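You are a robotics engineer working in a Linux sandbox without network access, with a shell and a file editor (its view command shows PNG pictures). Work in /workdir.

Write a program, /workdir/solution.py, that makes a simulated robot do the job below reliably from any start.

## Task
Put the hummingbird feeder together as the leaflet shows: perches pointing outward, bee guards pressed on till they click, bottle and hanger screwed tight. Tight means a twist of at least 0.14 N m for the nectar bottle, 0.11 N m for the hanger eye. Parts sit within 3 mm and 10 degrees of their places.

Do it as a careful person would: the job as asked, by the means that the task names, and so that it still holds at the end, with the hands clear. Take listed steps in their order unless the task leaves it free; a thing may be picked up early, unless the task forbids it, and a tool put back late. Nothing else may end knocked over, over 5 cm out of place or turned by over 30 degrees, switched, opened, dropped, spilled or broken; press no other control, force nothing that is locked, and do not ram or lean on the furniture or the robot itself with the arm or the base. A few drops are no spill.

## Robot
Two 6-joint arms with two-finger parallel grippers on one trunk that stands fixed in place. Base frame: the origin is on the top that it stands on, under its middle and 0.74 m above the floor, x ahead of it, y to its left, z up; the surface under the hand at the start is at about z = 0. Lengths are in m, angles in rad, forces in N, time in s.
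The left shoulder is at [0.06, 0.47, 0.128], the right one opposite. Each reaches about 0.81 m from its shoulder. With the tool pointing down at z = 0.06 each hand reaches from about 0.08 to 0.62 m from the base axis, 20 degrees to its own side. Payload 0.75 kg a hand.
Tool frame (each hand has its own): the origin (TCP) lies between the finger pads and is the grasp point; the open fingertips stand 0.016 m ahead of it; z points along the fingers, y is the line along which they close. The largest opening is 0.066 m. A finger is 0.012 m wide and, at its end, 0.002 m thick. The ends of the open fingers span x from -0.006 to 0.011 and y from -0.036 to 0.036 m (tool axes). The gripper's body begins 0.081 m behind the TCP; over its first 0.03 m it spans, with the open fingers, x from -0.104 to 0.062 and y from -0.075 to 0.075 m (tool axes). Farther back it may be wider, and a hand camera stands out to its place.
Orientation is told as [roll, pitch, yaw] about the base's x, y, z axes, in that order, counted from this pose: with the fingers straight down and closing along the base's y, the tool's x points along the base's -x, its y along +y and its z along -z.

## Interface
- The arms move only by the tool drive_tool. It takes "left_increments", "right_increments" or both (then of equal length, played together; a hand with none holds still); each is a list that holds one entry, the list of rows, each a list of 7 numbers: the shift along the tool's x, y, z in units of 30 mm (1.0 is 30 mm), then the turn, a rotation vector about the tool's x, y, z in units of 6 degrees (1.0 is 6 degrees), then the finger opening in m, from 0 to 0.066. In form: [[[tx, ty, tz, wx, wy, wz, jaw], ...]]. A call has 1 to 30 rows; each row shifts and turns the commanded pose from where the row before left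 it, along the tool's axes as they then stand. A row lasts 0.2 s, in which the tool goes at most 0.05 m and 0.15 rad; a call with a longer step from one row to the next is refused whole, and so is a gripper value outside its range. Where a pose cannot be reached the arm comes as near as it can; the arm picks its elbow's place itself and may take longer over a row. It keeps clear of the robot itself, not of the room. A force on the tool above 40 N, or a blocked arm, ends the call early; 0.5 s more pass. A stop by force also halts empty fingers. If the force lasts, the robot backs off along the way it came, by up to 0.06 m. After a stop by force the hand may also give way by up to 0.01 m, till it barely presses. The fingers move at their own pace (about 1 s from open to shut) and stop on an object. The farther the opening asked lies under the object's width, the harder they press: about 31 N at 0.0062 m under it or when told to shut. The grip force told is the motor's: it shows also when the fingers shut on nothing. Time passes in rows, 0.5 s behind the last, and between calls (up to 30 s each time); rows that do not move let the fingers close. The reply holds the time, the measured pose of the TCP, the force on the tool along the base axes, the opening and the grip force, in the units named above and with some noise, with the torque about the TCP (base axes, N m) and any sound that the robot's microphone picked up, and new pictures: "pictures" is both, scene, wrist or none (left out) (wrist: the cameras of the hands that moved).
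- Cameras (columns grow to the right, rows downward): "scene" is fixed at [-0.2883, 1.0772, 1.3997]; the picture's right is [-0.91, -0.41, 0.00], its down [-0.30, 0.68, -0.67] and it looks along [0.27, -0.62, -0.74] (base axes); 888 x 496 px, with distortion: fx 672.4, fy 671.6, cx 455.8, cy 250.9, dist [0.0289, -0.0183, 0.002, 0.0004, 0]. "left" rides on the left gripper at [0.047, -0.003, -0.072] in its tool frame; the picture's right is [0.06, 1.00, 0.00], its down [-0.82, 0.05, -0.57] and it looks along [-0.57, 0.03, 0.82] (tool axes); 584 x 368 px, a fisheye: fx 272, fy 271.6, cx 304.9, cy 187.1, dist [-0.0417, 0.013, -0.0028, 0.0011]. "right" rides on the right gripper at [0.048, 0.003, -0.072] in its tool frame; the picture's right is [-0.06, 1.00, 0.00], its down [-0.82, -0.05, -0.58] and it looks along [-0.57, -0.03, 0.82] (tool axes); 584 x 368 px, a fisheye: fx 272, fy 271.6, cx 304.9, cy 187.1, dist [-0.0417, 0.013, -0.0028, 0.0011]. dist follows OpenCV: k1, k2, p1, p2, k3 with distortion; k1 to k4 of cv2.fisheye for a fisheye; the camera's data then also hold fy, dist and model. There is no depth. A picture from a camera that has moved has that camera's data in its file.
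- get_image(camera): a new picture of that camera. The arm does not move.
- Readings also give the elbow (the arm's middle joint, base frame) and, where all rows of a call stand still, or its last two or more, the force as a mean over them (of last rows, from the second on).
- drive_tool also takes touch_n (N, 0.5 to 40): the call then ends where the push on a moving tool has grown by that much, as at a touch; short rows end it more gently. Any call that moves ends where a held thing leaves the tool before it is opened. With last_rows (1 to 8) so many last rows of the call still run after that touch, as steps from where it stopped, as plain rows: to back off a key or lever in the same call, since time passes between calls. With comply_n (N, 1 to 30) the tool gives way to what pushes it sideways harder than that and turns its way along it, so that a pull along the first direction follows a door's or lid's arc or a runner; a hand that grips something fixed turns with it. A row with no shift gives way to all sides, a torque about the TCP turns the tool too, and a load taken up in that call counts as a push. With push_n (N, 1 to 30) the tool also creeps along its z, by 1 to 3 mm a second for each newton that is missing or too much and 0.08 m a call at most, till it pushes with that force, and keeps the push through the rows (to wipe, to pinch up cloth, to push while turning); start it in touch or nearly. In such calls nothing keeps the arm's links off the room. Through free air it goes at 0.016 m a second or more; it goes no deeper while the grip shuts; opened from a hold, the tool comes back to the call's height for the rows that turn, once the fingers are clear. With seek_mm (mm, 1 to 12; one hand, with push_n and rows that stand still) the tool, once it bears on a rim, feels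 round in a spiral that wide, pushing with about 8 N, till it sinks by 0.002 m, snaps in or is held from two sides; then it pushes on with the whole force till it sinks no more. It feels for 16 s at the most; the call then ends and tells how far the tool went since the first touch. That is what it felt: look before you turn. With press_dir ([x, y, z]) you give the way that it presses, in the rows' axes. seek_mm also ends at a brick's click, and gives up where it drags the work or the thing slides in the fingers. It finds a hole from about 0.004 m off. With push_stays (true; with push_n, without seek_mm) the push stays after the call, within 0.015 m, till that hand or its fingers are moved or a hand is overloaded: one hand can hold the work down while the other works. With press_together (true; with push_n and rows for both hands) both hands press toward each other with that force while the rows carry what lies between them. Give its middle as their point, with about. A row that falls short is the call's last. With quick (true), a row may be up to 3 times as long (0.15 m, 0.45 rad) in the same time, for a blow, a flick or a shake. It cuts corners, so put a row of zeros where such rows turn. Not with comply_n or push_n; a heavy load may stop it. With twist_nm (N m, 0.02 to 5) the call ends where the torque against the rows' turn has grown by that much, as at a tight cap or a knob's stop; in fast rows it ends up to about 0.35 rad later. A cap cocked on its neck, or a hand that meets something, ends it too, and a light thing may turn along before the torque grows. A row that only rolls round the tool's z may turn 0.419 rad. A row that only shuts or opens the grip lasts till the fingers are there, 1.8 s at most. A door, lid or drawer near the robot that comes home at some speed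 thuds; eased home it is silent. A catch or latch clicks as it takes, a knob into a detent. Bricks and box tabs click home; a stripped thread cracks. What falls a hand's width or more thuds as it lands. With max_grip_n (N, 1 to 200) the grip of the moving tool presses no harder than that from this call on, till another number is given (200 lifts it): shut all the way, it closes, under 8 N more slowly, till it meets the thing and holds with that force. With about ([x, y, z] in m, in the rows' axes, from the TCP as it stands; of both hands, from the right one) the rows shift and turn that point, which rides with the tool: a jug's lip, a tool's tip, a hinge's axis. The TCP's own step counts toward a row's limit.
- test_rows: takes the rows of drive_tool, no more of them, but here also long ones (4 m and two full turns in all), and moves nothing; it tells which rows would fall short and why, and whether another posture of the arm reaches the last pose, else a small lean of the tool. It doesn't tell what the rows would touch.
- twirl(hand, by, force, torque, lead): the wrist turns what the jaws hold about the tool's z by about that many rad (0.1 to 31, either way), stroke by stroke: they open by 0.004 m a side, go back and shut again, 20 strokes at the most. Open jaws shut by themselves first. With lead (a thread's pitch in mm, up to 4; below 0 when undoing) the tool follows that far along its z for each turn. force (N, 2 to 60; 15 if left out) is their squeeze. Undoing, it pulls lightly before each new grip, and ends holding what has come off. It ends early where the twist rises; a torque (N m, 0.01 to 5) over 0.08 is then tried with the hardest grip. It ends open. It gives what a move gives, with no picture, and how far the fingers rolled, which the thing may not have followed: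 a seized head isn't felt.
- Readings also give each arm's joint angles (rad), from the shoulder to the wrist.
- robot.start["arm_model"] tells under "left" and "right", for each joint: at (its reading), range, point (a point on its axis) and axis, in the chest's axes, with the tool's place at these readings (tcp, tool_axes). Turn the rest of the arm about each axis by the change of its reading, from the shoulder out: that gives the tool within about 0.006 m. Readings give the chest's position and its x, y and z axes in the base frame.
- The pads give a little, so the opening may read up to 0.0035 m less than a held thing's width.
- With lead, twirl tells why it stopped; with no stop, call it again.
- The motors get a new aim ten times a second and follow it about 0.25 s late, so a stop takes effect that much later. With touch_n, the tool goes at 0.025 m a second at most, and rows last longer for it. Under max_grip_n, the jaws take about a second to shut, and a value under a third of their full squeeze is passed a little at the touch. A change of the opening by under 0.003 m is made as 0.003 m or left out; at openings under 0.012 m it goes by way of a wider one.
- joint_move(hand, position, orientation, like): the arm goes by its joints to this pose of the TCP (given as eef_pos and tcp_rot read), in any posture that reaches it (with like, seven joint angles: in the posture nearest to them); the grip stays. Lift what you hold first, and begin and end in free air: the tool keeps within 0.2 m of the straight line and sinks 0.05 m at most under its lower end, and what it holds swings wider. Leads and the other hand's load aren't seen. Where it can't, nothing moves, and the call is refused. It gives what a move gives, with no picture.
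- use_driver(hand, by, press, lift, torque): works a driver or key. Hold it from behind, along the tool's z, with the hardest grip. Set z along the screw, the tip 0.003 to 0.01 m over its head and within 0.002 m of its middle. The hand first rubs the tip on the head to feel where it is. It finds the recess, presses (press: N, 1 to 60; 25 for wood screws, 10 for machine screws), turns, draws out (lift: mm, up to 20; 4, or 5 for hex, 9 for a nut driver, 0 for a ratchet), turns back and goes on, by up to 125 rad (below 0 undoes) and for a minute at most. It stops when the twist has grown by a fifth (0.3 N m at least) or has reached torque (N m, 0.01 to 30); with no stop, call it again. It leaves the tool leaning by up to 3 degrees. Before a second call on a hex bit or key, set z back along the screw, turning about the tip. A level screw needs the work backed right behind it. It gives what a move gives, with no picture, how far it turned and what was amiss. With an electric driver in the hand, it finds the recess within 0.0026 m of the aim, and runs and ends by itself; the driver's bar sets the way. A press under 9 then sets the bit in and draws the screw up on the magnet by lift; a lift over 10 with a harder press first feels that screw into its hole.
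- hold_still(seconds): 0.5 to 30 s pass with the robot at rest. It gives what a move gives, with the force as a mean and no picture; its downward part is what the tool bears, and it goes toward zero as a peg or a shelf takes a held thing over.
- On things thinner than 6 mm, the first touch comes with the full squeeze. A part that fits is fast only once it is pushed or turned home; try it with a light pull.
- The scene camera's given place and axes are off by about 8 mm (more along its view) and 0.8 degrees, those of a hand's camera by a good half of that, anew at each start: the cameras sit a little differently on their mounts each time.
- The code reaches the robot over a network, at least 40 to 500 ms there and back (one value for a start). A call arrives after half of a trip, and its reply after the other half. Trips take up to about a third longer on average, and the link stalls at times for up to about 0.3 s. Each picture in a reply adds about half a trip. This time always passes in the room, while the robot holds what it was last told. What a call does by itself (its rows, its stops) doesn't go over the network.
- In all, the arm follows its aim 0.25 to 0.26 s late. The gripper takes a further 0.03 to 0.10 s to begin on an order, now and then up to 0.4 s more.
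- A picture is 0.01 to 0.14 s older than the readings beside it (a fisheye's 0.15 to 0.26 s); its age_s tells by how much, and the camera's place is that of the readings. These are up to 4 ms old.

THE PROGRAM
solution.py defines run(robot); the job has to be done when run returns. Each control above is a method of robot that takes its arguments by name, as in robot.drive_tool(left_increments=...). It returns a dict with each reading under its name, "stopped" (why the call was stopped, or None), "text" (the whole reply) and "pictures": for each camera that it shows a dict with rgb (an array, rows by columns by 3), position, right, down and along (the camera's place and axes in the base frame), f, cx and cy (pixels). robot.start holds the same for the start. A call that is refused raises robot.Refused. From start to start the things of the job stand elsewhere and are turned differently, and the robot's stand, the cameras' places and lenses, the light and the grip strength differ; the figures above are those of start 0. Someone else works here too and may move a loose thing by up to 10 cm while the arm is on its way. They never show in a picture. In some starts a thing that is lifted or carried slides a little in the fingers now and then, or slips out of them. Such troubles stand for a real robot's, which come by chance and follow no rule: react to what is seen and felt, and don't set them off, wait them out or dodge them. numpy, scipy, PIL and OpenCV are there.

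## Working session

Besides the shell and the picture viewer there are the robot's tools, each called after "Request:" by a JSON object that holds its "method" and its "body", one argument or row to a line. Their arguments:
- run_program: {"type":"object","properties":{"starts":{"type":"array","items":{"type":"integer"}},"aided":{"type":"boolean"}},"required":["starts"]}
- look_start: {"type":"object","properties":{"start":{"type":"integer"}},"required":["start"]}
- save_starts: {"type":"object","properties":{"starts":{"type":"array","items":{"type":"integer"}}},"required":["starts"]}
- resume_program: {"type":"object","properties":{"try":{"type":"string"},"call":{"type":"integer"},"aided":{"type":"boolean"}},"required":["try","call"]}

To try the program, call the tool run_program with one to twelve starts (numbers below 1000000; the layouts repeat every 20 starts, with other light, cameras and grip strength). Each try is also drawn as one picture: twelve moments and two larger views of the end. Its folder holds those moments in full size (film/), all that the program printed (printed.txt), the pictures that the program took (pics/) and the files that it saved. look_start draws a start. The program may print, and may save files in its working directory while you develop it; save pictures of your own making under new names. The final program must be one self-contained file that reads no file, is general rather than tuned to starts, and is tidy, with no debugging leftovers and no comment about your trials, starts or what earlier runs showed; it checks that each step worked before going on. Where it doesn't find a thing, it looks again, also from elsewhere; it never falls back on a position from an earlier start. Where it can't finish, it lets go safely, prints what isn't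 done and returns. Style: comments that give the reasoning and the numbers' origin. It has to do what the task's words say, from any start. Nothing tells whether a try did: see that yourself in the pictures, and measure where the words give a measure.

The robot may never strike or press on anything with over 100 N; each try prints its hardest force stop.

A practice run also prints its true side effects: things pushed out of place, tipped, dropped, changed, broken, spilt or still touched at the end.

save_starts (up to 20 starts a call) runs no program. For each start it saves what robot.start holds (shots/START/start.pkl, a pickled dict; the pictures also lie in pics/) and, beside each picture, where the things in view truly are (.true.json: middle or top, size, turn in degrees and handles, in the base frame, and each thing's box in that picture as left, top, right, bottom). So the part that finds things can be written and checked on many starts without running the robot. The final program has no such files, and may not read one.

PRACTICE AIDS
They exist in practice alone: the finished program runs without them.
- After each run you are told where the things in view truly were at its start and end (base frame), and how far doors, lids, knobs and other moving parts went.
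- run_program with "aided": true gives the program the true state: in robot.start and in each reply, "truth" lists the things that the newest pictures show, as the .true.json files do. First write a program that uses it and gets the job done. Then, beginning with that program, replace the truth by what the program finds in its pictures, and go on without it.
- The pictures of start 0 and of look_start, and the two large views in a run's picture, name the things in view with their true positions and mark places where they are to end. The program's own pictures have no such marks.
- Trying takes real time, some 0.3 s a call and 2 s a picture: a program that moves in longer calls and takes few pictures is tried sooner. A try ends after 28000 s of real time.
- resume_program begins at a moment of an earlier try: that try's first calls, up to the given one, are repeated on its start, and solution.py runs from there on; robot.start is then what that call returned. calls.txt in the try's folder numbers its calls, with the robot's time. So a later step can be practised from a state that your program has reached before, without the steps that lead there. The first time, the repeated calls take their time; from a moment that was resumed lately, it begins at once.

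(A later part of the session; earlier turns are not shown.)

View /workdir/pics/a.png

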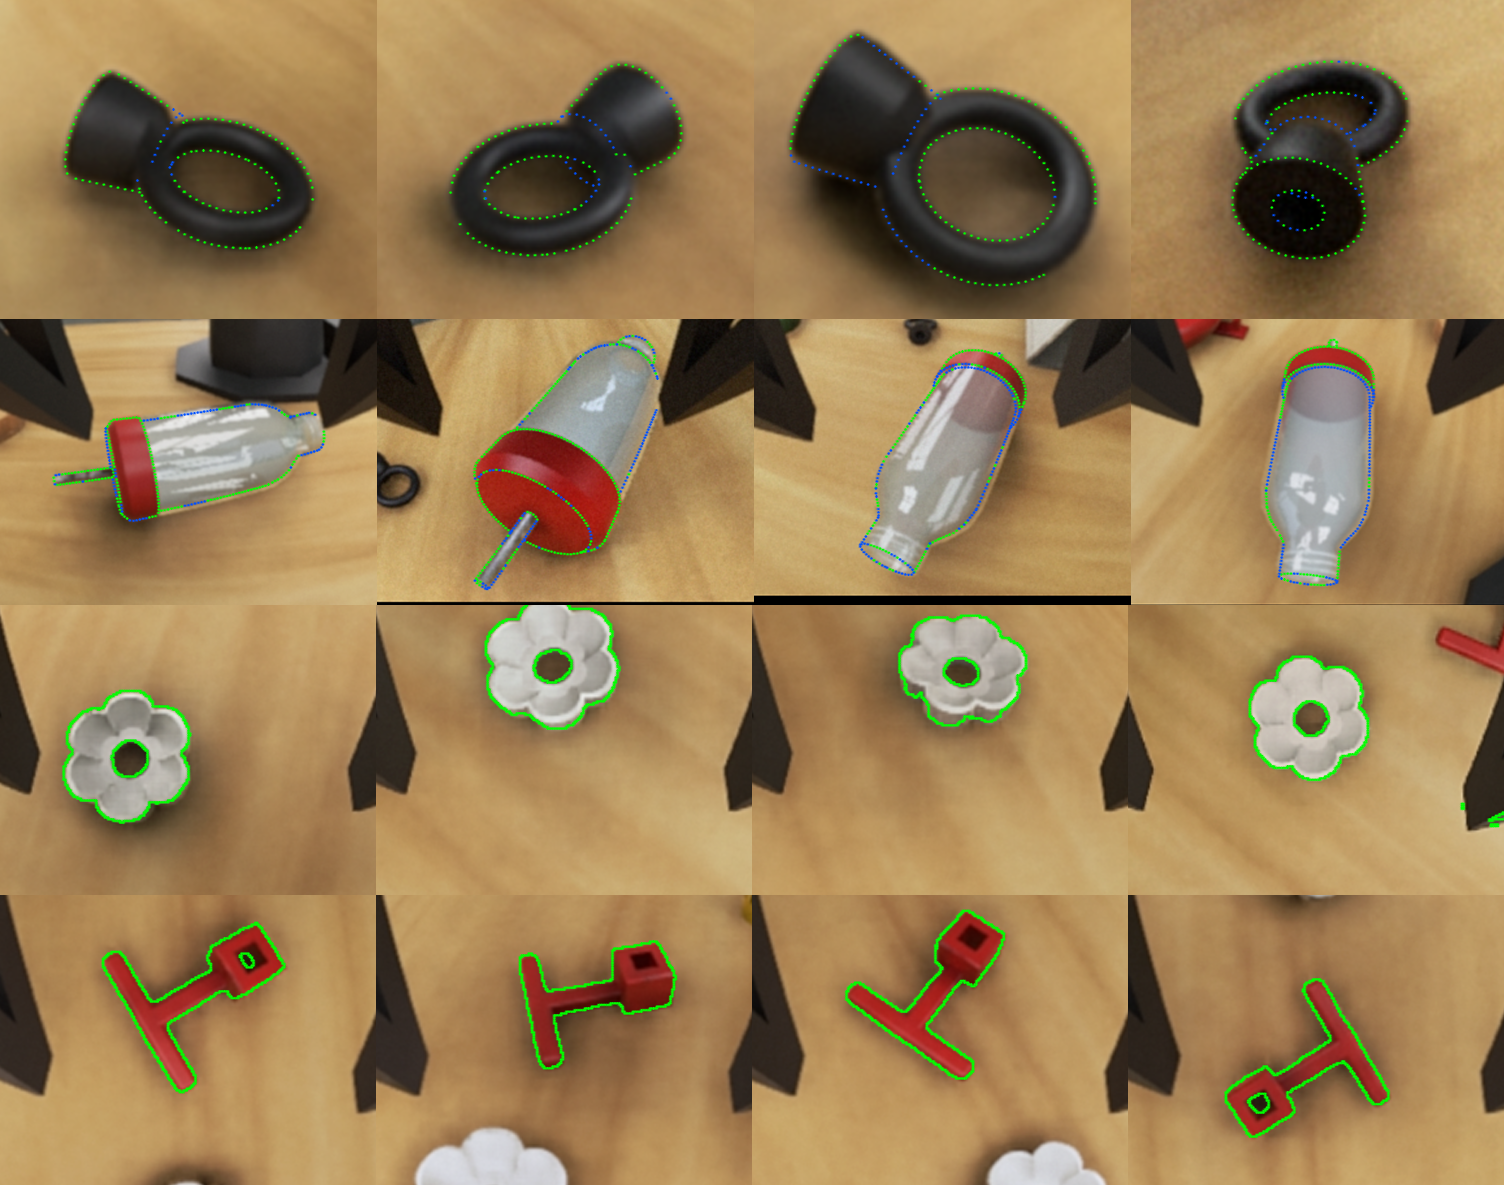

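```bash
cd /workdir && ls && ls src dev runs && mv src/45_hand.py src/35_hand.py; wc -l src/*
```

```text
__pycache__
dev
pics
runs
shots
solution.py
src
start0
dev:
ba.py
build.sh
bundle.py
e1.py
geo_basin.py
kin.py
lib.py
mont.py
parts0.py
t1.py
t10.py
t11.py
t12.py
t13.py
t14.py
t15.py
t16.py
t17.py
t18.py
t2.py
t3.py
t4.py
t5.py
t6.py
t7.py
t8.py
t9.py
vis0.py
x0.py
x1.py

runs:
002_start0
003_start0
004_start7
005_start11
006_start11
006_start14
006_start2
006_start37
007_start11
007_start14
008_start12
008_start14
008_start18
008_start4

src:
10_geometry.py
20_kinematics.py
30_vision.py
40_models.py
45_hand.py
50_calibration.py
55_view.py
60_arm.py
   82 src/10_geometry.py
   75 src/20_kinematics.py
  272 src/30_vision.py
   54 src/35_hand.py
  129 src/40_models.py
   72 src/50_calibration.py
  105 src/55_view.py
  113 src/60_arm.py
  902 total
```

```bash
cd /workdir && cat src/10_geometry.py src/20_kinematics.py src/30_vision.py
```

```text
import itertools

import cv2
import numpy as np
from scipy.ndimage import gaussian_filter1d
from scipy.spatial.transform import Rotation

MM = 1e-3
DEG = np.pi / 180
HANDS = ("left", "right")


class Trouble(Exception):
    """A step did not work; the caller tries again or gives up."""


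# ---------------------------------------------------------------------------
# Poses are 4 x 4 matrices; a twist is a shift followed by a rotation vector.
# ---------------------------------------------------------------------------

def frame(R=None, p=None):
    T = np.eye(4)
    if R is not None:
        T[:3, :3] = R
    if p is not None:
        T[:3, 3] = p
    return T


def shift(x=0.0, y=0.0, z=0.0):
    return frame(p=(x, y, z))


def turn(axis, angle):
    """Rotation about the axis 'x', 'y' or 'z'."""
    i, j = {"x": (1, 2), "y": (2, 0), "z": (0, 1)}[axis]
    T = np.eye(4)
    T[i, i] = T[j, j] = np.cos(angle)
    T[j, i] = np.sin(angle)
    T[i, j] = -T[j, i]
    return T


def inv(T):
    return frame(T[:3, :3].T, -T[:3, :3].T @ T[:3, 3])


def apply(T, points):
    return points @ T[:3, :3].T + T[:3, 3]


def twist(x):
    return frame(Rotation.from_rotvec(x[3:]).as_matrix(), x[:3])


def untwist(T):
    return np.r_[T[:3, 3], Rotation.from_matrix(T[:3, :3]).as_rotvec()]


def on_table(x, y, yaw):
    return shift(x, y) @ turn("z", yaw)


def heading(T):
    return np.arctan2(T[1, 0], T[0, 0])


def wrap(angle, period=2 * np.pi):
    return (angle + period / 2) % period - period / 2


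def norm(v):
    return np.linalg.norm(v, axis=-1)


def between(A, B, share):
    """The pose that share of the way from A to B."""
    return A @ twist(share * untwist(inv(A) @ B))


# The tool pose that the robot reports as roll = pitch = yaw = 0.
DOWN = np.diag([-1.0, 1.0, -1.0, 1.0])


# ---------------------------------------------------------------------------
# Kinematics. Lengths and ranges are those of robot.start["arm_model"]; the
# six joints are waist, shoulder, elbow, forearm roll, wrist pitch, hand roll.
# ---------------------------------------------------------------------------

SIDE = {"left": -1, "right": 1}          # the left arm mirrors the right one
SHOULDER = {hand: np.array([0.06, -0.47 * side, 0.1281]) for hand, side in SIDE.items()}
UPPER_ARM = np.array([0.06, 0.0, 0.3])
FOREARM = 0.3
WRIST_TO_TCP = 0.19968

# Narrower than the true ranges: off the stops, off the stretched elbow
# (0.196) and off the straight wrist (0), where the arm cannot be steered.
JOINT_LOW = np.array([-1.6, -1.4, 0.50, -2.0, 0.40, -2.95])
JOINT_HIGH = np.array([2.6, 1.17, 2.75, 2.0, 2.12, 2.95])


def links(hand, q):
    """The frames behind each of the six joints, and the tool's."""
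    side = SIDE[hand]
    waist = frame(p=SHOULDER[hand]) @ turn("z", side * q[0])
    shoulder = waist @ turn("y", q[1])
    elbow = shoulder @ frame(p=UPPER_ARM) @ turn("y", q[2])
    forearm = elbow @ shift(z=FOREARM) @ turn("z", side * q[3])
    wrist = forearm @ turn("y", q[4])
    roll = wrist @ turn("z", side * q[5])
    return waist, shoulder, elbow, forearm, wrist, roll, roll @ shift(z=WRIST_TO_TCP)


def forward(hand, q):
    return links(hand, q)[-1]


def inverse(hand, T):
    """Joint angles (elbow up, wrist bent down) for a tool pose or an array
    of them; NaN where it is out of reach."""
    x, y, z = np.moveaxis(T[..., :3, 3] - T[..., :3, 2] * WRIST_TO_TCP - SHOULDER[hand], -1, 0)
    upper, crank = norm(UPPER_ARM), np.arctan2(UPPER_ARM[0], UPPER_ARM[2])
    cos = (x * x + y * y + z * z - upper ** 2 - FOREARM ** 2) / (2 * upper * FOREARM)
    bend = np.arccos(np.where(np.abs(cos) <= 1, cos, np.nan))
    waist = np.arctan2(y, x)
    shoulder = (np.arctan2(np.hypot(x, y), z) - crank
                - np.arctan2(FOREARM * np.sin(bend), upper + FOREARM * cos))
    # The rows of the tool's rotation as the forearm sees it.
    slope, turned = (shoulder + bend + crank)[..., None], waist[..., None]
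    out = np.cos(turned) * T[..., 0, :3] + np.sin(turned) * T[..., 1, :3]
    across = np.cos(turned) * T[..., 1, :3] - np.sin(turned) * T[..., 0, :3]
    under = np.cos(slope) * out - np.sin(slope) * T[..., 2, :3]
    ahead = np.sin(slope) * out + np.cos(slope) * T[..., 2, :3]
    side = SIDE[hand]
    return np.stack([side * waist, shoulder, bend + crank,
                     side * np.arctan2(across[..., 2], under[..., 2]),
                     np.arccos(np.clip(ahead[..., 2], -1, 1)),
                     side * np.arctan2(ahead[..., 1], -ahead[..., 0])], -1)


def strain(q):
    """How awkward a posture is: it grows toward the limits, and is inf beyond."""
    room = np.minimum(q - JOINT_LOW, JOINT_HIGH - q)
    cost = (np.maximum(1 - room / [0.3, 0.3, 0.55, 1.6, 0.45, 0.4], 0) ** 2 @ [1, 1, 3, 2, 2, 0.5])
    return np.where((room >= 0).all(-1), cost, np.inf)


def joint_axes(hand, q):
    """A point on each joint's axis and its direction, in the base frame."""
    frames, side = links(hand, q)[:6], SIDE[hand]
    axes = [F[:3, 1] if k in (1, 2, 4) else side * F[:3, 2] for k, F in enumerate(frames)]
    return np.array([F[:3, 3] for F in frames]), np.array(axes)


def reading(reply, hand):
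    """The six joint angles; the reply's third is a place holder."""
    return np.delete(reply[hand + "_joint angles"], 2)


# ---------------------------------------------------------------------------
# Vision: a thing's pose is found by fitting the outline of its model to the
# edges in a hand camera's picture.
# ---------------------------------------------------------------------------

WOOD = np.array([197.0, 163.0, 106.0])


# How much a colour is that of a part: about 0 for the wood, 1 for the part.

def red(c):
    return (c[..., 0] - 2 * c[..., 1] + c[..., 2]) / (c.sum(-1) + 30) / 0.28


def yellow(c):
    return ((c[..., :2].min(-1) - c[..., 2]) / (c.sum(-1) + 30) - 0.12) / 0.15


def white(c):
    return np.minimum((c[..., 2] / (c.sum(-1) + 1) - 0.228) / 0.085, (c[..., 1] - 50) / 60)


def green(c):
    return ((c[..., 1] - c[..., 0]) / (c.sum(-1) + 30) + 0.06) / 0.19


def black(c):
    return (125 - c.max(-1)) / 75 - np.maximum(np.maximum(green(c) - 0.2, red(c)) - 0.3, 0)


def steel(c):
    return np.maximum(white(c), black(c))


def wood(c):
    """The table top, also in shadow."""
    return 1 - np.max([red(c), yellow(c), white(c), green(c), black(c)], 0)


def shade(c):
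    """Wood in deep shadow, as in the drying block's hole."""
    return np.minimum((155 - c[..., 1]) / 90, (c[..., 0] - c[..., 2]) / (c.sum(-1) + 30) / 0.2) - np.maximum(
        np.maximum(red(c), yellow(c)) - 0.45, 0) * 3


def any_colour(c):
    return np.ones(c.shape[:-1])


class Picture:
    """A fisheye picture and its lens."""

    def __init__(self, data):
        # Exposure and colour cast differ from camera to camera, so the picture
        # is scaled till the table top, its commonest warm colour, reads WOOD.
        rgb = data["rgb"].astype(np.float32)
        r, g, b = np.moveaxis(rgb[::3, ::3], 2, 0)
        warm = (r > 1.03 * g) & (r < 1.45 * g) & (b < 0.78 * g) & (b > 0.45 * g) & (g > 45)
        level = np.percentile(rgb[::3, ::3][warm], 60, axis=0) if warm.sum() > 500 else WOOD
        self.rgb = (rgb * WOOD / level).astype(np.float32)
        self.size = np.array(self.rgb.shape[1::-1])
        self.focal = np.array([data["f"], data["fy"]])
        self.centre = np.array([data["cx"], data["cy"]])
        self.dist = np.array(data["dist"])
        self.masks = {}

    def stretch(self, angle):
        return 1 + angle ** 2 * np.polyval(self.dist[3::-1], angle ** 2)

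    def project(self, points):
        radius = np.hypot(points[..., 0], points[..., 1]) + 1e-12
        angle = np.arctan2(radius, points[..., 2])
        scale = angle * self.stretch(angle) / radius
        return points[..., :2] * scale[..., None] * self.focal + self.centre

    def rays(self, pixels):
        flat = (np.asarray(pixels, float) - self.centre) / self.focal
        angle = radius = norm(flat) + 1e-12
        for _ in range(5):
            angle = radius / self.stretch(angle)
        return np.concatenate([flat * (np.sin(angle) / radius)[..., None],
                               np.cos(angle)[..., None]], -1)

    def inside(self, pixels, margin=4):
        """Within the frame and the lens's image circle (about 283 px)."""
        return (((pixels > margin) & (pixels < self.size - 1 - margin)).all(-1)
                & (norm(pixels - self.centre) < 268 - margin))

    def pick(self, layer, pixels):
        """The values of a picture-sized array at the nearest pixels."""
        column, row = np.moveaxis(np.clip(np.round(pixels), 0, self.size - 1).astype(int), -1, 0)
        return layer[row, column]

    def mask(self, colour):
        if colour not in self.masks:
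            self.masks[colour] = colour(cv2.GaussianBlur(self.rgb, (0, 0), 0.7)) > 0.5
        return self.masks[colour]

    def sample(self, pixels):
        pixels = pixels.astype(np.float32)
        return cv2.remap(self.rgb, pixels[..., 0], pixels[..., 1], cv2.INTER_CUBIC,
                         borderMode=cv2.BORDER_REPLICATE)

    def edges(self, pixels, normals, reach):
        """The four strongest colour edges along each normal within reach:
        their offsets, strengths, and the colours just inside and outside."""
        steps = np.arange(-reach - 3, reach + 3.01, 0.5)
        line = pixels[:, None] + normals[:, None] * steps[:, None]
        along = (normals[:, ::-1] * [1, -1])[:, None]
        colour = sum(self.sample(line + k * along) for k in (-1, 0, 1)) / 3
        # Green counts most: it is the sharpest and least noisy channel.
        slope = norm(gaussian_filter1d(colour, 1.3, axis=1, order=1) * [1.4, 2.0, 1.2])
        core = slope[:, 6:-6]
        peaks = np.where((core > slope[:, 5:-7]) & (core >= slope[:, 7:-5]) & (core > 2.5), core, 0)
        i, j = np.arange(len(pixels))[:, None], np.argsort(-peaks, 1)[:, :4]
        strength, j = peaks[i, j], j + 6
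        a, b, c = slope[i, j - 1], slope[i, j], slope[i, j + 1]
        offset = steps[j] + 0.25 * (a - c) / np.minimum(a - 2 * b + c, -1e-6)
        return offset, strength, colour[i, j - 4], colour[i, j + 4]


def skin(rings, colour=None):
    """A solid from rings of points (rings x points x 3): its vertices, its
    four-cornered faces, and its edges with the faces on their two sides."""
    count, n = rings.shape[:2]
    i, j = (a.ravel() for a in np.meshgrid(np.arange(count - 1), np.arange(n), indexing="ij"))
    faces = np.stack([i * n + j, i * n + (j + 1) % n, (i + 1) * n + (j + 1) % n, (i + 1) * n + j], 1)
    lengthwise = np.stack([faces[:, 0], faces[:, 3], i * n + j, i * n + (j - 1) % n], 1)
    around = np.stack([faces[:, 0], faces[:, 1], i * n + j, (i - 1) * n + j], 1)[i > 0]
    return rings.reshape(-1, 3), faces, np.vstack([lengthwise, around]), colour


def lathe(profile, n, colour=None, T=np.eye(4), scale=(1, 1)):
    """A solid of revolution from (radius, height) pairs in mm, which run
    outward, upward and inward. With n = 4 the radius is a box's half width."""
    radius, height = np.array(profile, float).T[..., None] * MM
    angle = (np.arange(n) + 0.5) * 2 * np.pi / n
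    radius = radius * (np.sqrt(2) if n == 4 else 1 + (np.pi / n) ** 2 / 3)
    rings = np.stack([radius * np.cos(angle) * scale[0], radius * np.sin(angle) * scale[1],
                      height * np.ones(n)], -1)
    return skin(apply(T, rings), colour)


class Mesh:
    def __init__(self, solids):
        self.colours = [solid[3] for solid in solids]
        first_vertex = np.cumsum([0] + [len(solid[0]) for solid in solids])
        first_face = np.cumsum([0] + [len(solid[1]) for solid in solids])
        self.vertices = np.vstack([solid[0] for solid in solids])
        self.faces = np.vstack([solid[1] + v for solid, v in zip(solids, first_vertex)])
        self.edges = np.vstack([solid[2] + [v, v, f, f]
                                for solid, v, f in zip(solids, first_vertex, first_face)])
        self.solid_of = np.repeat(np.arange(len(solids)), np.diff(first_face))
        corners = self.vertices[self.faces]
        normals = np.cross(corners[:, 2] - corners[:, 0], corners[:, 3] - corners[:, 1])
        self.normals = normals / (norm(normals)[:, None] + 1e-18)
        self.middles = corners.mean(1)
        a, b = self.edges[:, 2], self.edges[:, 3]
        self.crease = (self.normals[a] * self.normals[b]).sum(1) < 0.6
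        self.convex = ((self.middles[b] - self.middles[a]) * (self.normals[b] - self.normals[a])).sum(1) > 0

    def scatter(self, count):
        """Points spread evenly over the surface, and the solid of each."""
        a, b, c, d = self.vertices[self.faces].transpose(1, 0, 2)
        area = norm(np.cross(c - a, d - b))
        dice = np.random.default_rng(0)
        k = dice.choice(len(area), count, p=area / area.sum())
        u, v = dice.random((2, count, 1))
        return (1 - v) * ((1 - u) * a[k] + u * b[k]) + v * ((1 - u) * d[k] + u * c[k]), self.solid_of[k]

    def depth(self, T, rays):
        """Distance along each ray to the mesh at T (camera frame); inf for a miss."""
        vertices, normals = apply(T, self.vertices), self.normals @ T[:3, :3].T
        plane = (normals * apply(T, self.middles)).sum(1)
        facing = np.nonzero((plane < 0) & (vertices[self.faces][..., 2].min(1) > 0.002))[0]
        flat = (vertices[:, :2] / np.maximum(vertices[:, 2:], 1e-4))[self.faces[facing]]
        low, high, aim = flat.min(1), flat.max(1), rays[:, :2] / rays[:, 2:]
        i, j = np.nonzero((aim[:, :1] >= low[:, 0]) & (aim[:, :1] <= high[:, 0])
                          & (aim[:, 1:] >= low[:, 1]) & (aim[:, 1:] <= high[:, 1]))
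        a = flat[j] - aim[i, None]
        b = np.roll(a, -1, 1)
        hit = (a[..., 0] * b[..., 1] - a[..., 1] * b[..., 0] <= 1e-12).all(1)
        i, face = i[hit], facing[j[hit]]
        depth = np.full(len(rays), np.inf)
        np.minimum.at(depth, i, plane[face] / (normals[face] * rays[i]).sum(1))
        return depth

    def outline(self, picture, T, covers=(), spacing=2.5):
        """Points on the visible contours and creases of the mesh at T. covers
        lists (mesh, pose) of what may stand in front, all in the camera frame."""
        front = ((inv(T)[:3, 3] - self.middles) * self.normals).sum(1) > 0
        one, other = front[self.edges[:, 2]], front[self.edges[:, 3]]
        edge = np.nonzero(((one != other) & self.convex) | (one & other & self.crease))[0]
        A, B = (apply(T, self.vertices[self.edges[edge, k]]) for k in (0, 1))
        length = norm(picture.project(A) - picture.project(B)) * (np.minimum(A[:, 2], B[:, 2]) > 0.01)
        total = np.cumsum(length)
        at = np.arange(spacing / 2, length.sum() - 1e-6, spacing)
        k = np.searchsorted(total, at)
        share = (1 - (total[k] - at) / length[k])[:, None]
        edge, points = edge[k], A[k] + share * (B[k] - A[k])
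        face = np.where(one[edge], self.edges[edge, 2], self.edges[edge, 3])
        pixels = picture.project(points)
        tangent = picture.project(points + 0.01 * (B[k] - A[k])) - pixels
        normals = tangent[:, ::-1] * [1, -1] / norm(tangent)[:, None]
        inward = picture.project(points + 0.05 * (apply(T, self.middles[face]) - points)) - pixels
        normals *= np.where((inward * normals).sum(1) > 0, -1, 1)[:, None]
        distance = norm(points)
        seen = picture.inside(pixels) & (self.depth(T, points / distance[:, None]) > distance - 1.2 * MM)
        for mesh, pose in covers:
            for side in (-3, 3):
                seen[seen] = (mesh.depth(pose, picture.rays((pixels + side * normals)[seen]))
                              > distance[seen] - 0.5 * MM)
        contour = one[edge] != other[edge]
        outer = contour & np.isinf(self.depth(T, picture.rays(pixels + normals)))
        found = dict(points=apply(inv(T), points), pixels=pixels, normals=normals, contour=contour,
                     outer=outer, solid=self.solid_of[face], edge=edge, share=share)
        return {name: values[seen] for name, values in found.items()}

    def matches(self, picture, line, reach):
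        """The picture's edges near each outline point; those whose colours
        cannot belong to the thing get strength 0."""
        offset, strength, inner, outer = picture.edges(line["pixels"], line["normals"], reach)
        fits = np.zeros(offset.shape, bool)
        for colour in set(self.colours) - {None}:
            own = np.isin(line["solid"], [k for k, c in enumerate(self.colours) if c is colour])
            a, b = colour(inner[own]), colour(outer[own])
            fits[own] = np.where(line["outer"][own, None], (a > 0.35) & ((a > b + 0.15) | (colour is any_colour)),
                                 np.maximum(a, b) > 0.35)
        if reach < 5:
            fits &= strength > 0.3 * strength.max(1, keepdims=True)
        return np.where(fits, offset, 1e3), strength * fits


class Fit:
    """A pose in the camera frame, refined on the picture's edges.

    spread gives the standard deviations of the guess as a twist in the
    thing's own axes (or, with axes, in those); reaches are the distances in
    pixels over which edges are sought, round by round."""

    def __init__(self, mesh, picture, guess, spread, covers=(), reaches=(6, 4, 2.5, 2), axes=np.eye(4)):
        self.pose, self.count, self.share, self.inner = guess, 0, 0.0, 0.0
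        change = np.kron(np.eye(2), axes[:3, :3])
        prior = change @ np.diag(1 / np.square(spread)) @ change.T
        self.information = np.zeros((6, 6))
        for reach in reaches:
            line = mesh.outline(picture, self.pose, covers)
            if len(line["pixels"]) < 8:
                return
            offset, strength = mesh.matches(picture, line, reach)
            every = np.arange(len(offset))
            for _ in range(4):
                points = apply(self.pose, line["points"])
                moved = [((picture.project(points + step) - line["pixels"]) * line["normals"]).sum(1)
                         for step in np.r_[np.zeros((1, 3)), 1e-5 * np.eye(3)]]
                slope = (np.array(moved[1:]) - moved[0]).T / 1e-5 @ self.pose[:3, :3]
                J = np.c_[slope, np.cross(line["points"], slope)]
                miss = moved[0][:, None] - offset
                nearest = np.abs(miss).argmin(1)
                miss = miss[every, nearest]
                weight = (np.minimum(strength[every, nearest] / 15, 1)
                          / (1 + (miss / max(0.5, reach / 3)) ** 2) ** 2)
                self.information = J.T @ (J * weight[:, None])
                pull = J.T @ (weight * miss) + prior @ untwist(inv(guess) @ self.pose)
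                self.pose = self.pose @ twist(-np.linalg.solve(self.information + prior, pull))
        self.line, self.good = line, np.abs(miss) < 0.9
        self.count = int(self.good[line["outer"]].sum())
        # The shares of the outer contour and of the inner lines that lie on edges.
        self.share = self.count / max(line["outer"].sum(), 1)
        self.inner = self.good[~line["outer"]].sum() / max((~line["outer"]).sum(), 1)
```

```bash
cd /workdir && cat src/35_hand.py src/40_models.py src/50_calibration.py
```

```text
# ---------------------------------------------------------------------------
# The hand, in the tool frame, as measured in the other hand's pictures.
# ---------------------------------------------------------------------------

# A finger's cross sections in mm: z, the span in x, and the span in y counted
# outward from the opening. Its inner face slants, so it grips with its end.
FINGER = np.array([[-75, -19, 22, 3.6, 25], [-46, -24.2, 21, 6.3, 28.7],
                   [-15, -12.9, 14.4, 3.1, 15.6], [15.9, -1.6, 8.4, 0, 1.5]])
FINGERTIP = np.array([3.4, 0, 15.9]) * MM
WIDEST = 0.066


def finger_sections(heights, opening, side):
    x0, x1, y0, y1 = (np.interp(heights, FINGER[:, 0], FINGER[:, k]) * MM for k in range(1, 5))
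    y0, y1 = np.sort([side * (opening / 2 + y0), side * (opening / 2 + y1)], 0)
    z = np.array(heights) * MM
    return np.array([(x1, y1, z), (x0, y1, z), (x0, y0, z), (x1, y0, z)]).transpose(2, 0, 1)


def fingers_mesh(opening):
    """Both fingers with their knuckles: what they hide from the camera."""
    solids = []
    for side in (1, -1):
        rings = finger_sections(FINGER[:, 0], opening, side)
        solids.append(skin(np.r_[rings, [np.tile(rings[-1].mean(0), (4, 1))]]))
        knuckle = shift(17 * MM, side * (opening / 2 + 17.5 * MM), -46 * MM) @ turn("x", np.pi / 2)
        solids.append(lathe([(0, -12), (11.5, -12), (11.5, 12), (0, 12)], 12, T=knuckle))
    return Mesh(solids)


def finger_balls(opening):
    """Points (x, y, z, radius 0) on the fingers' edges, closest near the tips."""
    corners = np.concatenate([finger_sections([15.9, 10, 3, -5, -15, -30, -46, -60], opening, side)
                              for side in (1, -1)])
    points = np.r_[corners.reshape(-1, 3), (corners[:, ::2] + corners[:, 1::2]).reshape(-1, 3) / 2]
    return np.c_[points, np.zeros(len(points))]


# Balls (x, y, z, radius) round the rail, the two cameras and the wrist.
BODY = MM * np.array(
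    [(x, y, -86, 19) for x in (-15, 15) for y in (-66, -44, -22, 0, 22, 44, 66)]
    + [(50, 0, -80, 15), (-45, 0, -118, 22)]
    + [(x, y, z, 22) for x, z in ((-78, -120), (-104, -108)) for y in (-8, 8)]
    + [(0, 0, z, 30) for z in (-115, -145, -175)] + [(0, 0, -200, 45)])


def arm_balls(hand, q, extra):
    """Balls round the forearm and hand; extra are further ones in the tool frame."""
    frames = links(hand, q)
    balls = np.r_[BODY, extra]
    forearm = np.linspace(frames[2][:3, 3], frames[3][:3, 3], 7)
    return np.r_[np.c_[apply(frames[-1], balls[:, :3]), balls[:, 3]], np.c_[forearm, np.full(7, 0.036)]]


# ---------------------------------------------------------------------------
# The parts. Their sizes, in mm, were measured by fitting these shapes to
# close pictures. Each part's origin is the middle of its underside as it
# sits in the feeder, with z upward; a perch points along its x.
# ---------------------------------------------------------------------------

SPOKES = [turn("z", k * np.pi / 2) for k in range(4)]
PORT, PORT_TOP = 46 * MM, 40 * MM
PEG, PEG_TOP = 79 * MM, 17.2 * MM
COLLAR_TOP = 46 * MM
CAP_TOP, STUD_TOP = 130 * MM, 163.7 * MM       # on the bottle, from its mouth


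def basin_solids():
    solids = [lathe([(0, 0), (53, 0), (57, 3), (60, 7), (63, 11), (65.7, 15), (66.6, 19), (66.4, 22.5),
                     (65.2, 25.5), (63.9, 28), (19.45, 28), (19.45, 46), (16.55, 46), (16.55, 24.7),
                     (0, 24.7)], 64, red)]
    for spoke in SPOKES:
        solids += [
            lathe([(5.5, 28.01), (4.55, 28.01), (4.55, 38.8), (3, 40), (1.85, 40), (1.85, 28), (0, 28)],
                  16, red, spoke @ shift(PORT)),
            lathe([(3.9, 4.51), (2.9, 4.51), (2.9, 15.1), (1.9, 17.2), (0, 17.2)], 4, red, spoke @ shift(PEG)),
            lathe([(0, 0), (1, 0), (1, 4.5), (0, 4.5)], 4, red, spoke @ shift(63.9 * MM), (23.9, 7.8))]
    return solids


def flower_solids():
    angle = np.arange(48) * np.pi / 24
    off = wrap(angle, np.pi / 3)

    def ring(tip, notch, z):
        """Six round petals with these radii at their tips and between them."""
        middle = (tip ** 2 - notch ** 2) / (2 * tip - np.sqrt(3) * notch)
        radius = middle * np.cos(off) + np.sqrt((tip - middle) ** 2 - (middle * np.sin(off)) ** 2)
        return np.c_[radius * np.cos(angle), radius * np.sin(angle), np.full(48, z)] * MM

    return [skin(np.array([ring(*size) for size in (
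        (5.05, 5.05, 0), (15.8, 12.6, 0), (17.3, 14.1, 10.2), (16.3, 12.5, 10.2),
        (7.4, 7.4, 5.2), (5.05, 5.05, 5.2), (5.05, 5.05, 0))]), white)]


def perch_solids():
    return [lathe([(3.3, 0), (7, 0), (7, 12.5), (3.3, 12.5), (3.3, 0)], 4, red),
            lathe([(0, 5), (3.1, 5), (3.1, 30), (0, 30)], 12, red, shift(z=2.7 * MM) @ turn("y", np.pi / 2)),
            lathe([(0, -20.85), (1.9, -20.85), (3.05, -19.7), (3.05, 19.7), (1.9, 20.85), (0, 20.85)],
                  12, red, shift(30.05 * MM, 0, 2.7 * MM) @ turn("x", np.pi / 2))]


def bottle_solids():
    return [lathe([(0, 112), (28.3, 112), (28.4, 126.3), (24.6, 130), (0, 130)], 48, red),
            lathe([(0, 130), (2.8, 130), (2.8, 163.7), (0, 163.7)], 12, steel),
            lathe([(0, 0), (13.2, 0), (13.2, 17.2), (16.8, 23.2), (21.5, 29.2), (24, 35.2), (25.7, 43.2),
                   (25.7, 112), (0, 112)], 36, white)]


def eye_solids():
    angle = np.arange(13) * np.pi / 6
    return [lathe([(0, 8), (4.2, 8), (4.2, 0), (10.55, 0), (7.7, 14.8), (0, 14.8)], 32, black),
            lathe(np.c_[13.05 + 3.05 * np.cos(angle), 3.05 * np.sin(angle)], 36, black,
                  shift(z=26.6 * MM) @ turn("x", np.pi / 2))]


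class Grips:
    """Ways to hold a part: the tool's pose in the part's frame, the width
    between the fingers there, and a cost that prefers the plain ways."""

    def __init__(self):
        self.tool, self.width, self.cost = np.zeros((0, 4, 4)), np.zeros(0), np.zeros(0)

    def add(self, height, width, yaws, tilts, depth=2.5, cost=0.0):
        """Fingers across the part's z axis at that height, their ends depth
        past it; the hand leans by each of the tilts (degrees) from above."""
        tool = [shift(z=height * MM) @ turn("z", yaw * DEG) @ turn("y", tilt * DEG) @ DOWN
                @ frame(p=[0, 0, depth * MM] - FINGERTIP) for yaw in yaws for tilt in tilts]
        self.tool = np.r_[self.tool, tool]
        self.width = np.r_[self.width, np.full(len(tool), width * MM)]
        self.cost = np.r_[self.cost, [cost + min(abs(tilt) / 30, 1.5) ** 2 for _ in yaws for tilt in tilts]]
        return self


class Kind:
    """One sort of part. hull lists upright cylinders (x, y, radius, bottom,
    top) that enclose it, period is the turn about z after which it looks the
    same (0: any), and rests are the poses in which it can lie on the table,
    the usual one first."""

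    def __init__(self, name, count, solids, hull, period, grips=None, rests=(np.eye(4),)):
        self.name, self.count, self.period, self.grips, self.rests = name, count, period, grips, rests
        self.mesh, self.colour = Mesh(solids), solids[0][3]
        self.hull = np.array(hull, float) * MM
        self.cloud, self.cloud_solid = self.mesh.scatter(400)


def lying(height, tilt, spin=0):
    """A rest with the origin at that height (mm) and z tilted toward x (degrees)."""
    return shift(z=height * MM) @ turn("y", tilt * DEG) @ turn("z", spin * DEG)


LEANS = range(-50, 51, 10)
ROUND = range(0, 360, 15)

BASIN = Kind("basin", 1, basin_solids(),
             [(0, 0, 66.6, 0, 25), (0, 0, 64.5, 25, 28), (0, 0, 19.5, 28, 46)]
             + [(*(spoke[:2, 0] * r), radius, low, high) for spoke in SPOKES
                for r, radius, low, high in ((46, 4.6, 28, 40), (79, 4.1, 4.5, 17.2), (79, 11.5, 0, 4.5))],
             np.pi / 2, Grips().add(41, 38.9, ROUND, LEANS, depth=4))
FLOWER = Kind("flower", 4, flower_solids(), [(0, 0, 17.3, 0, 10.2)], np.pi / 3,
              Grips().add(5, 32, range(0, 360, 60), LEANS).add(6.5, 32, range(0, 360, 60), LEANS, cost=0.3))
GUARD = Kind("bee guard", 4, [lathe([(0, 0), (7.7, 0), (7.55, 15.25), (2.16, 15.25), (2.16, 8), (0, 8)], 32, yellow)],
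             [(0, 0, 7.8, 0, 15.3)], 0, Grips().add(10, 15.3, ROUND, LEANS))
PERCH = Kind("perch", 4, perch_solids(),
             [(0, 0, 9, 0, 12.7), (13, 0, 4, 0, 6), (21, 0, 4, 0, 6)]
             + [(30, y, 4.5, 0, 6) for y in (-18, -9, 0, 9, 18)],
             2 * np.pi, Grips().add(7, 14, (0, 180), LEANS))
BOTTLE = Kind("nectar bottle", 1, bottle_solids(),
              [(0, 0, 29, 30, 130), (0, 0, 23, 18, 30), (0, 0, 16, 0, 18), (0, 0, 3, 130, 164)], 0,
              Grips().add(95, 55.4, ROUND, range(-65, 66, 5), depth=10), [lying(25.3, 88.5)])
MOAT = Kind("ant moat", 1, [lathe([(3.4, 0), (24.1, 0), (27.4, 20.2), (24.3, 20.2), (22.4, 4.4), (8.1, 4.4),
                                   (8.1, 24.3), (3.4, 24.3), (3.4, 0)], 48, green)],
            [(0, 0, 27.4, 0, 20.2), (0, 0, 8.1, 20.2, 24.3)], 0, Grips().add(14, 54, ROUND, LEANS))
EYE = Kind("hanger eye", 1, eye_solids(),
           [(0, 0, 10.6, 0, 14.8)] + [(x, 0, 4.5, 14, 40) for x in (-12, -4, 4, 12)], np.pi,
           Grips().add(26.6, 32.2, (90, 270), range(-120, 121, 5), depth=1.5),
           [lying(10.4, 100, 90), np.eye(4)])
BLOCK = Kind("drying block", 1, [lathe([(16, 0), (36, 0), (36, 21), (16, 21), (16, 0)], 48, any_colour)],
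             [(0, 0, 36, 0, 21)], 0)
KINDS = (BASIN, BOTTLE, MOAT, PERCH, FLOWER, GUARD, EYE, BLOCK)


# ---------------------------------------------------------------------------
# Calibration. The hand lies some degrees from where it is read, mostly
# because each joint's zero is off. Pictures of the basin from several sides
# give these zeros and the seat of each camera.
# ---------------------------------------------------------------------------

class Calibration:
    # Expected size of the six zero errors, then of the camera's seat (shift,
    # turn); together they make the 2 to 6 degrees that the robot is known for.
    SPREAD = np.r_[0.02, 0.01, 0.015, 0.05, 0.04, 0.05, [3 * MM] * 3, [0.007] * 3]
    # What is left over in a single view: encoder steps and sag.
    SCATTER = np.diag(np.r_[[0.4 * MM] * 3, [0.002] * 3] ** 2)

    def __init__(self, start):
        self.errors = {hand: np.zeros(12) for hand in HANDS}
        self.seat = {}
        for hand in HANDS:
            data = start["pictures"][hand]
            U, _, V = np.linalg.svd(np.array([data["right"], data["down"], data["along"]]).T)
            tool = frame(Rotation.from_euler("xyz", start[hand + "_tcp_rot"]).as_matrix(),
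                         start[hand + "_eef_pos"]) @ DOWN
            self.seat[hand] = inv(tool) @ frame(U @ V, data["position"])
        self.places = []        # x, y, yaw of the basin wherever it has stood
        self.views = []

    def zeros(self, hand):
        return self.errors[hand][:6]

    def mount(self, hand):
        """The camera in the tool frame."""
        return self.seat[hand] @ twist(self.errors[hand][6:])

    def camera(self, hand, read):
        return forward(hand, read + self.zeros(hand)) @ self.mount(hand)

    def add(self, hand, read, fit):
        covariance = 4 * np.linalg.inv(fit.information + np.eye(6)) + self.SCATTER
        self.views.append((hand, read, fit.pose, np.linalg.inv(covariance), len(self.places) - 1))

    def solve(self):
        """Gauss-Newton over all views; returns each view's misfit in sigmas."""
        size = 24 + 3 * len(self.places)
        prior = np.r_[np.tile(self.SPREAD ** -2, 2), np.zeros(size - 24)]
        for round_ in range(8):
            H = np.diag(prior + 1e-3)
            pull = prior * np.r_[self.errors["left"], self.errors["right"], np.zeros(size - 24)]
            misfits = []
            for hand, read, seen, weight, place in self.views:
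                basin, camera = on_table(*self.places[place]), self.camera(hand, read)
                miss = untwist(inv(seen) @ inv(camera) @ basin)
                points, axes = joint_axes(hand, read + self.zeros(hand))
                points = np.r_[points, np.tile(camera[:3, 3], (6, 1))]
                axes = np.r_[axes, np.zeros((3, 3)), camera[:3, :3].T]
                shifts = np.cross(axes, basin[:3, 3] - points)
                shifts[6:9] = camera[:3, :3].T
                J = np.zeros((6, size))
                first = 12 * HANDS.index(hand)
                J[:, first:first + 12] = -np.c_[shifts @ basin[:3, :3], axes @ basin[:3, :3]].T
                J[:3, 24 + 3 * place:26 + 3 * place] = basin[:2, :3].T
                J[5, 26 + 3 * place] = 1
                misfits.append(np.sqrt(miss @ weight @ miss / 6))
                weight = weight / (1 + (misfits[-1] / 2) ** 2 * (round_ > 1))
                H += J.T @ weight @ J
                pull += J.T @ weight @ miss
            step = -np.linalg.solve(H, pull)
            for k, hand in enumerate(HANDS):
                self.errors[hand] = self.errors[hand] + step[12 * k:12 * k + 12]
            self.places = list(np.array(self.places) + step[24:].reshape(-1, 3))
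        self.covariance = np.linalg.inv(H)
        return np.array(misfits)
```

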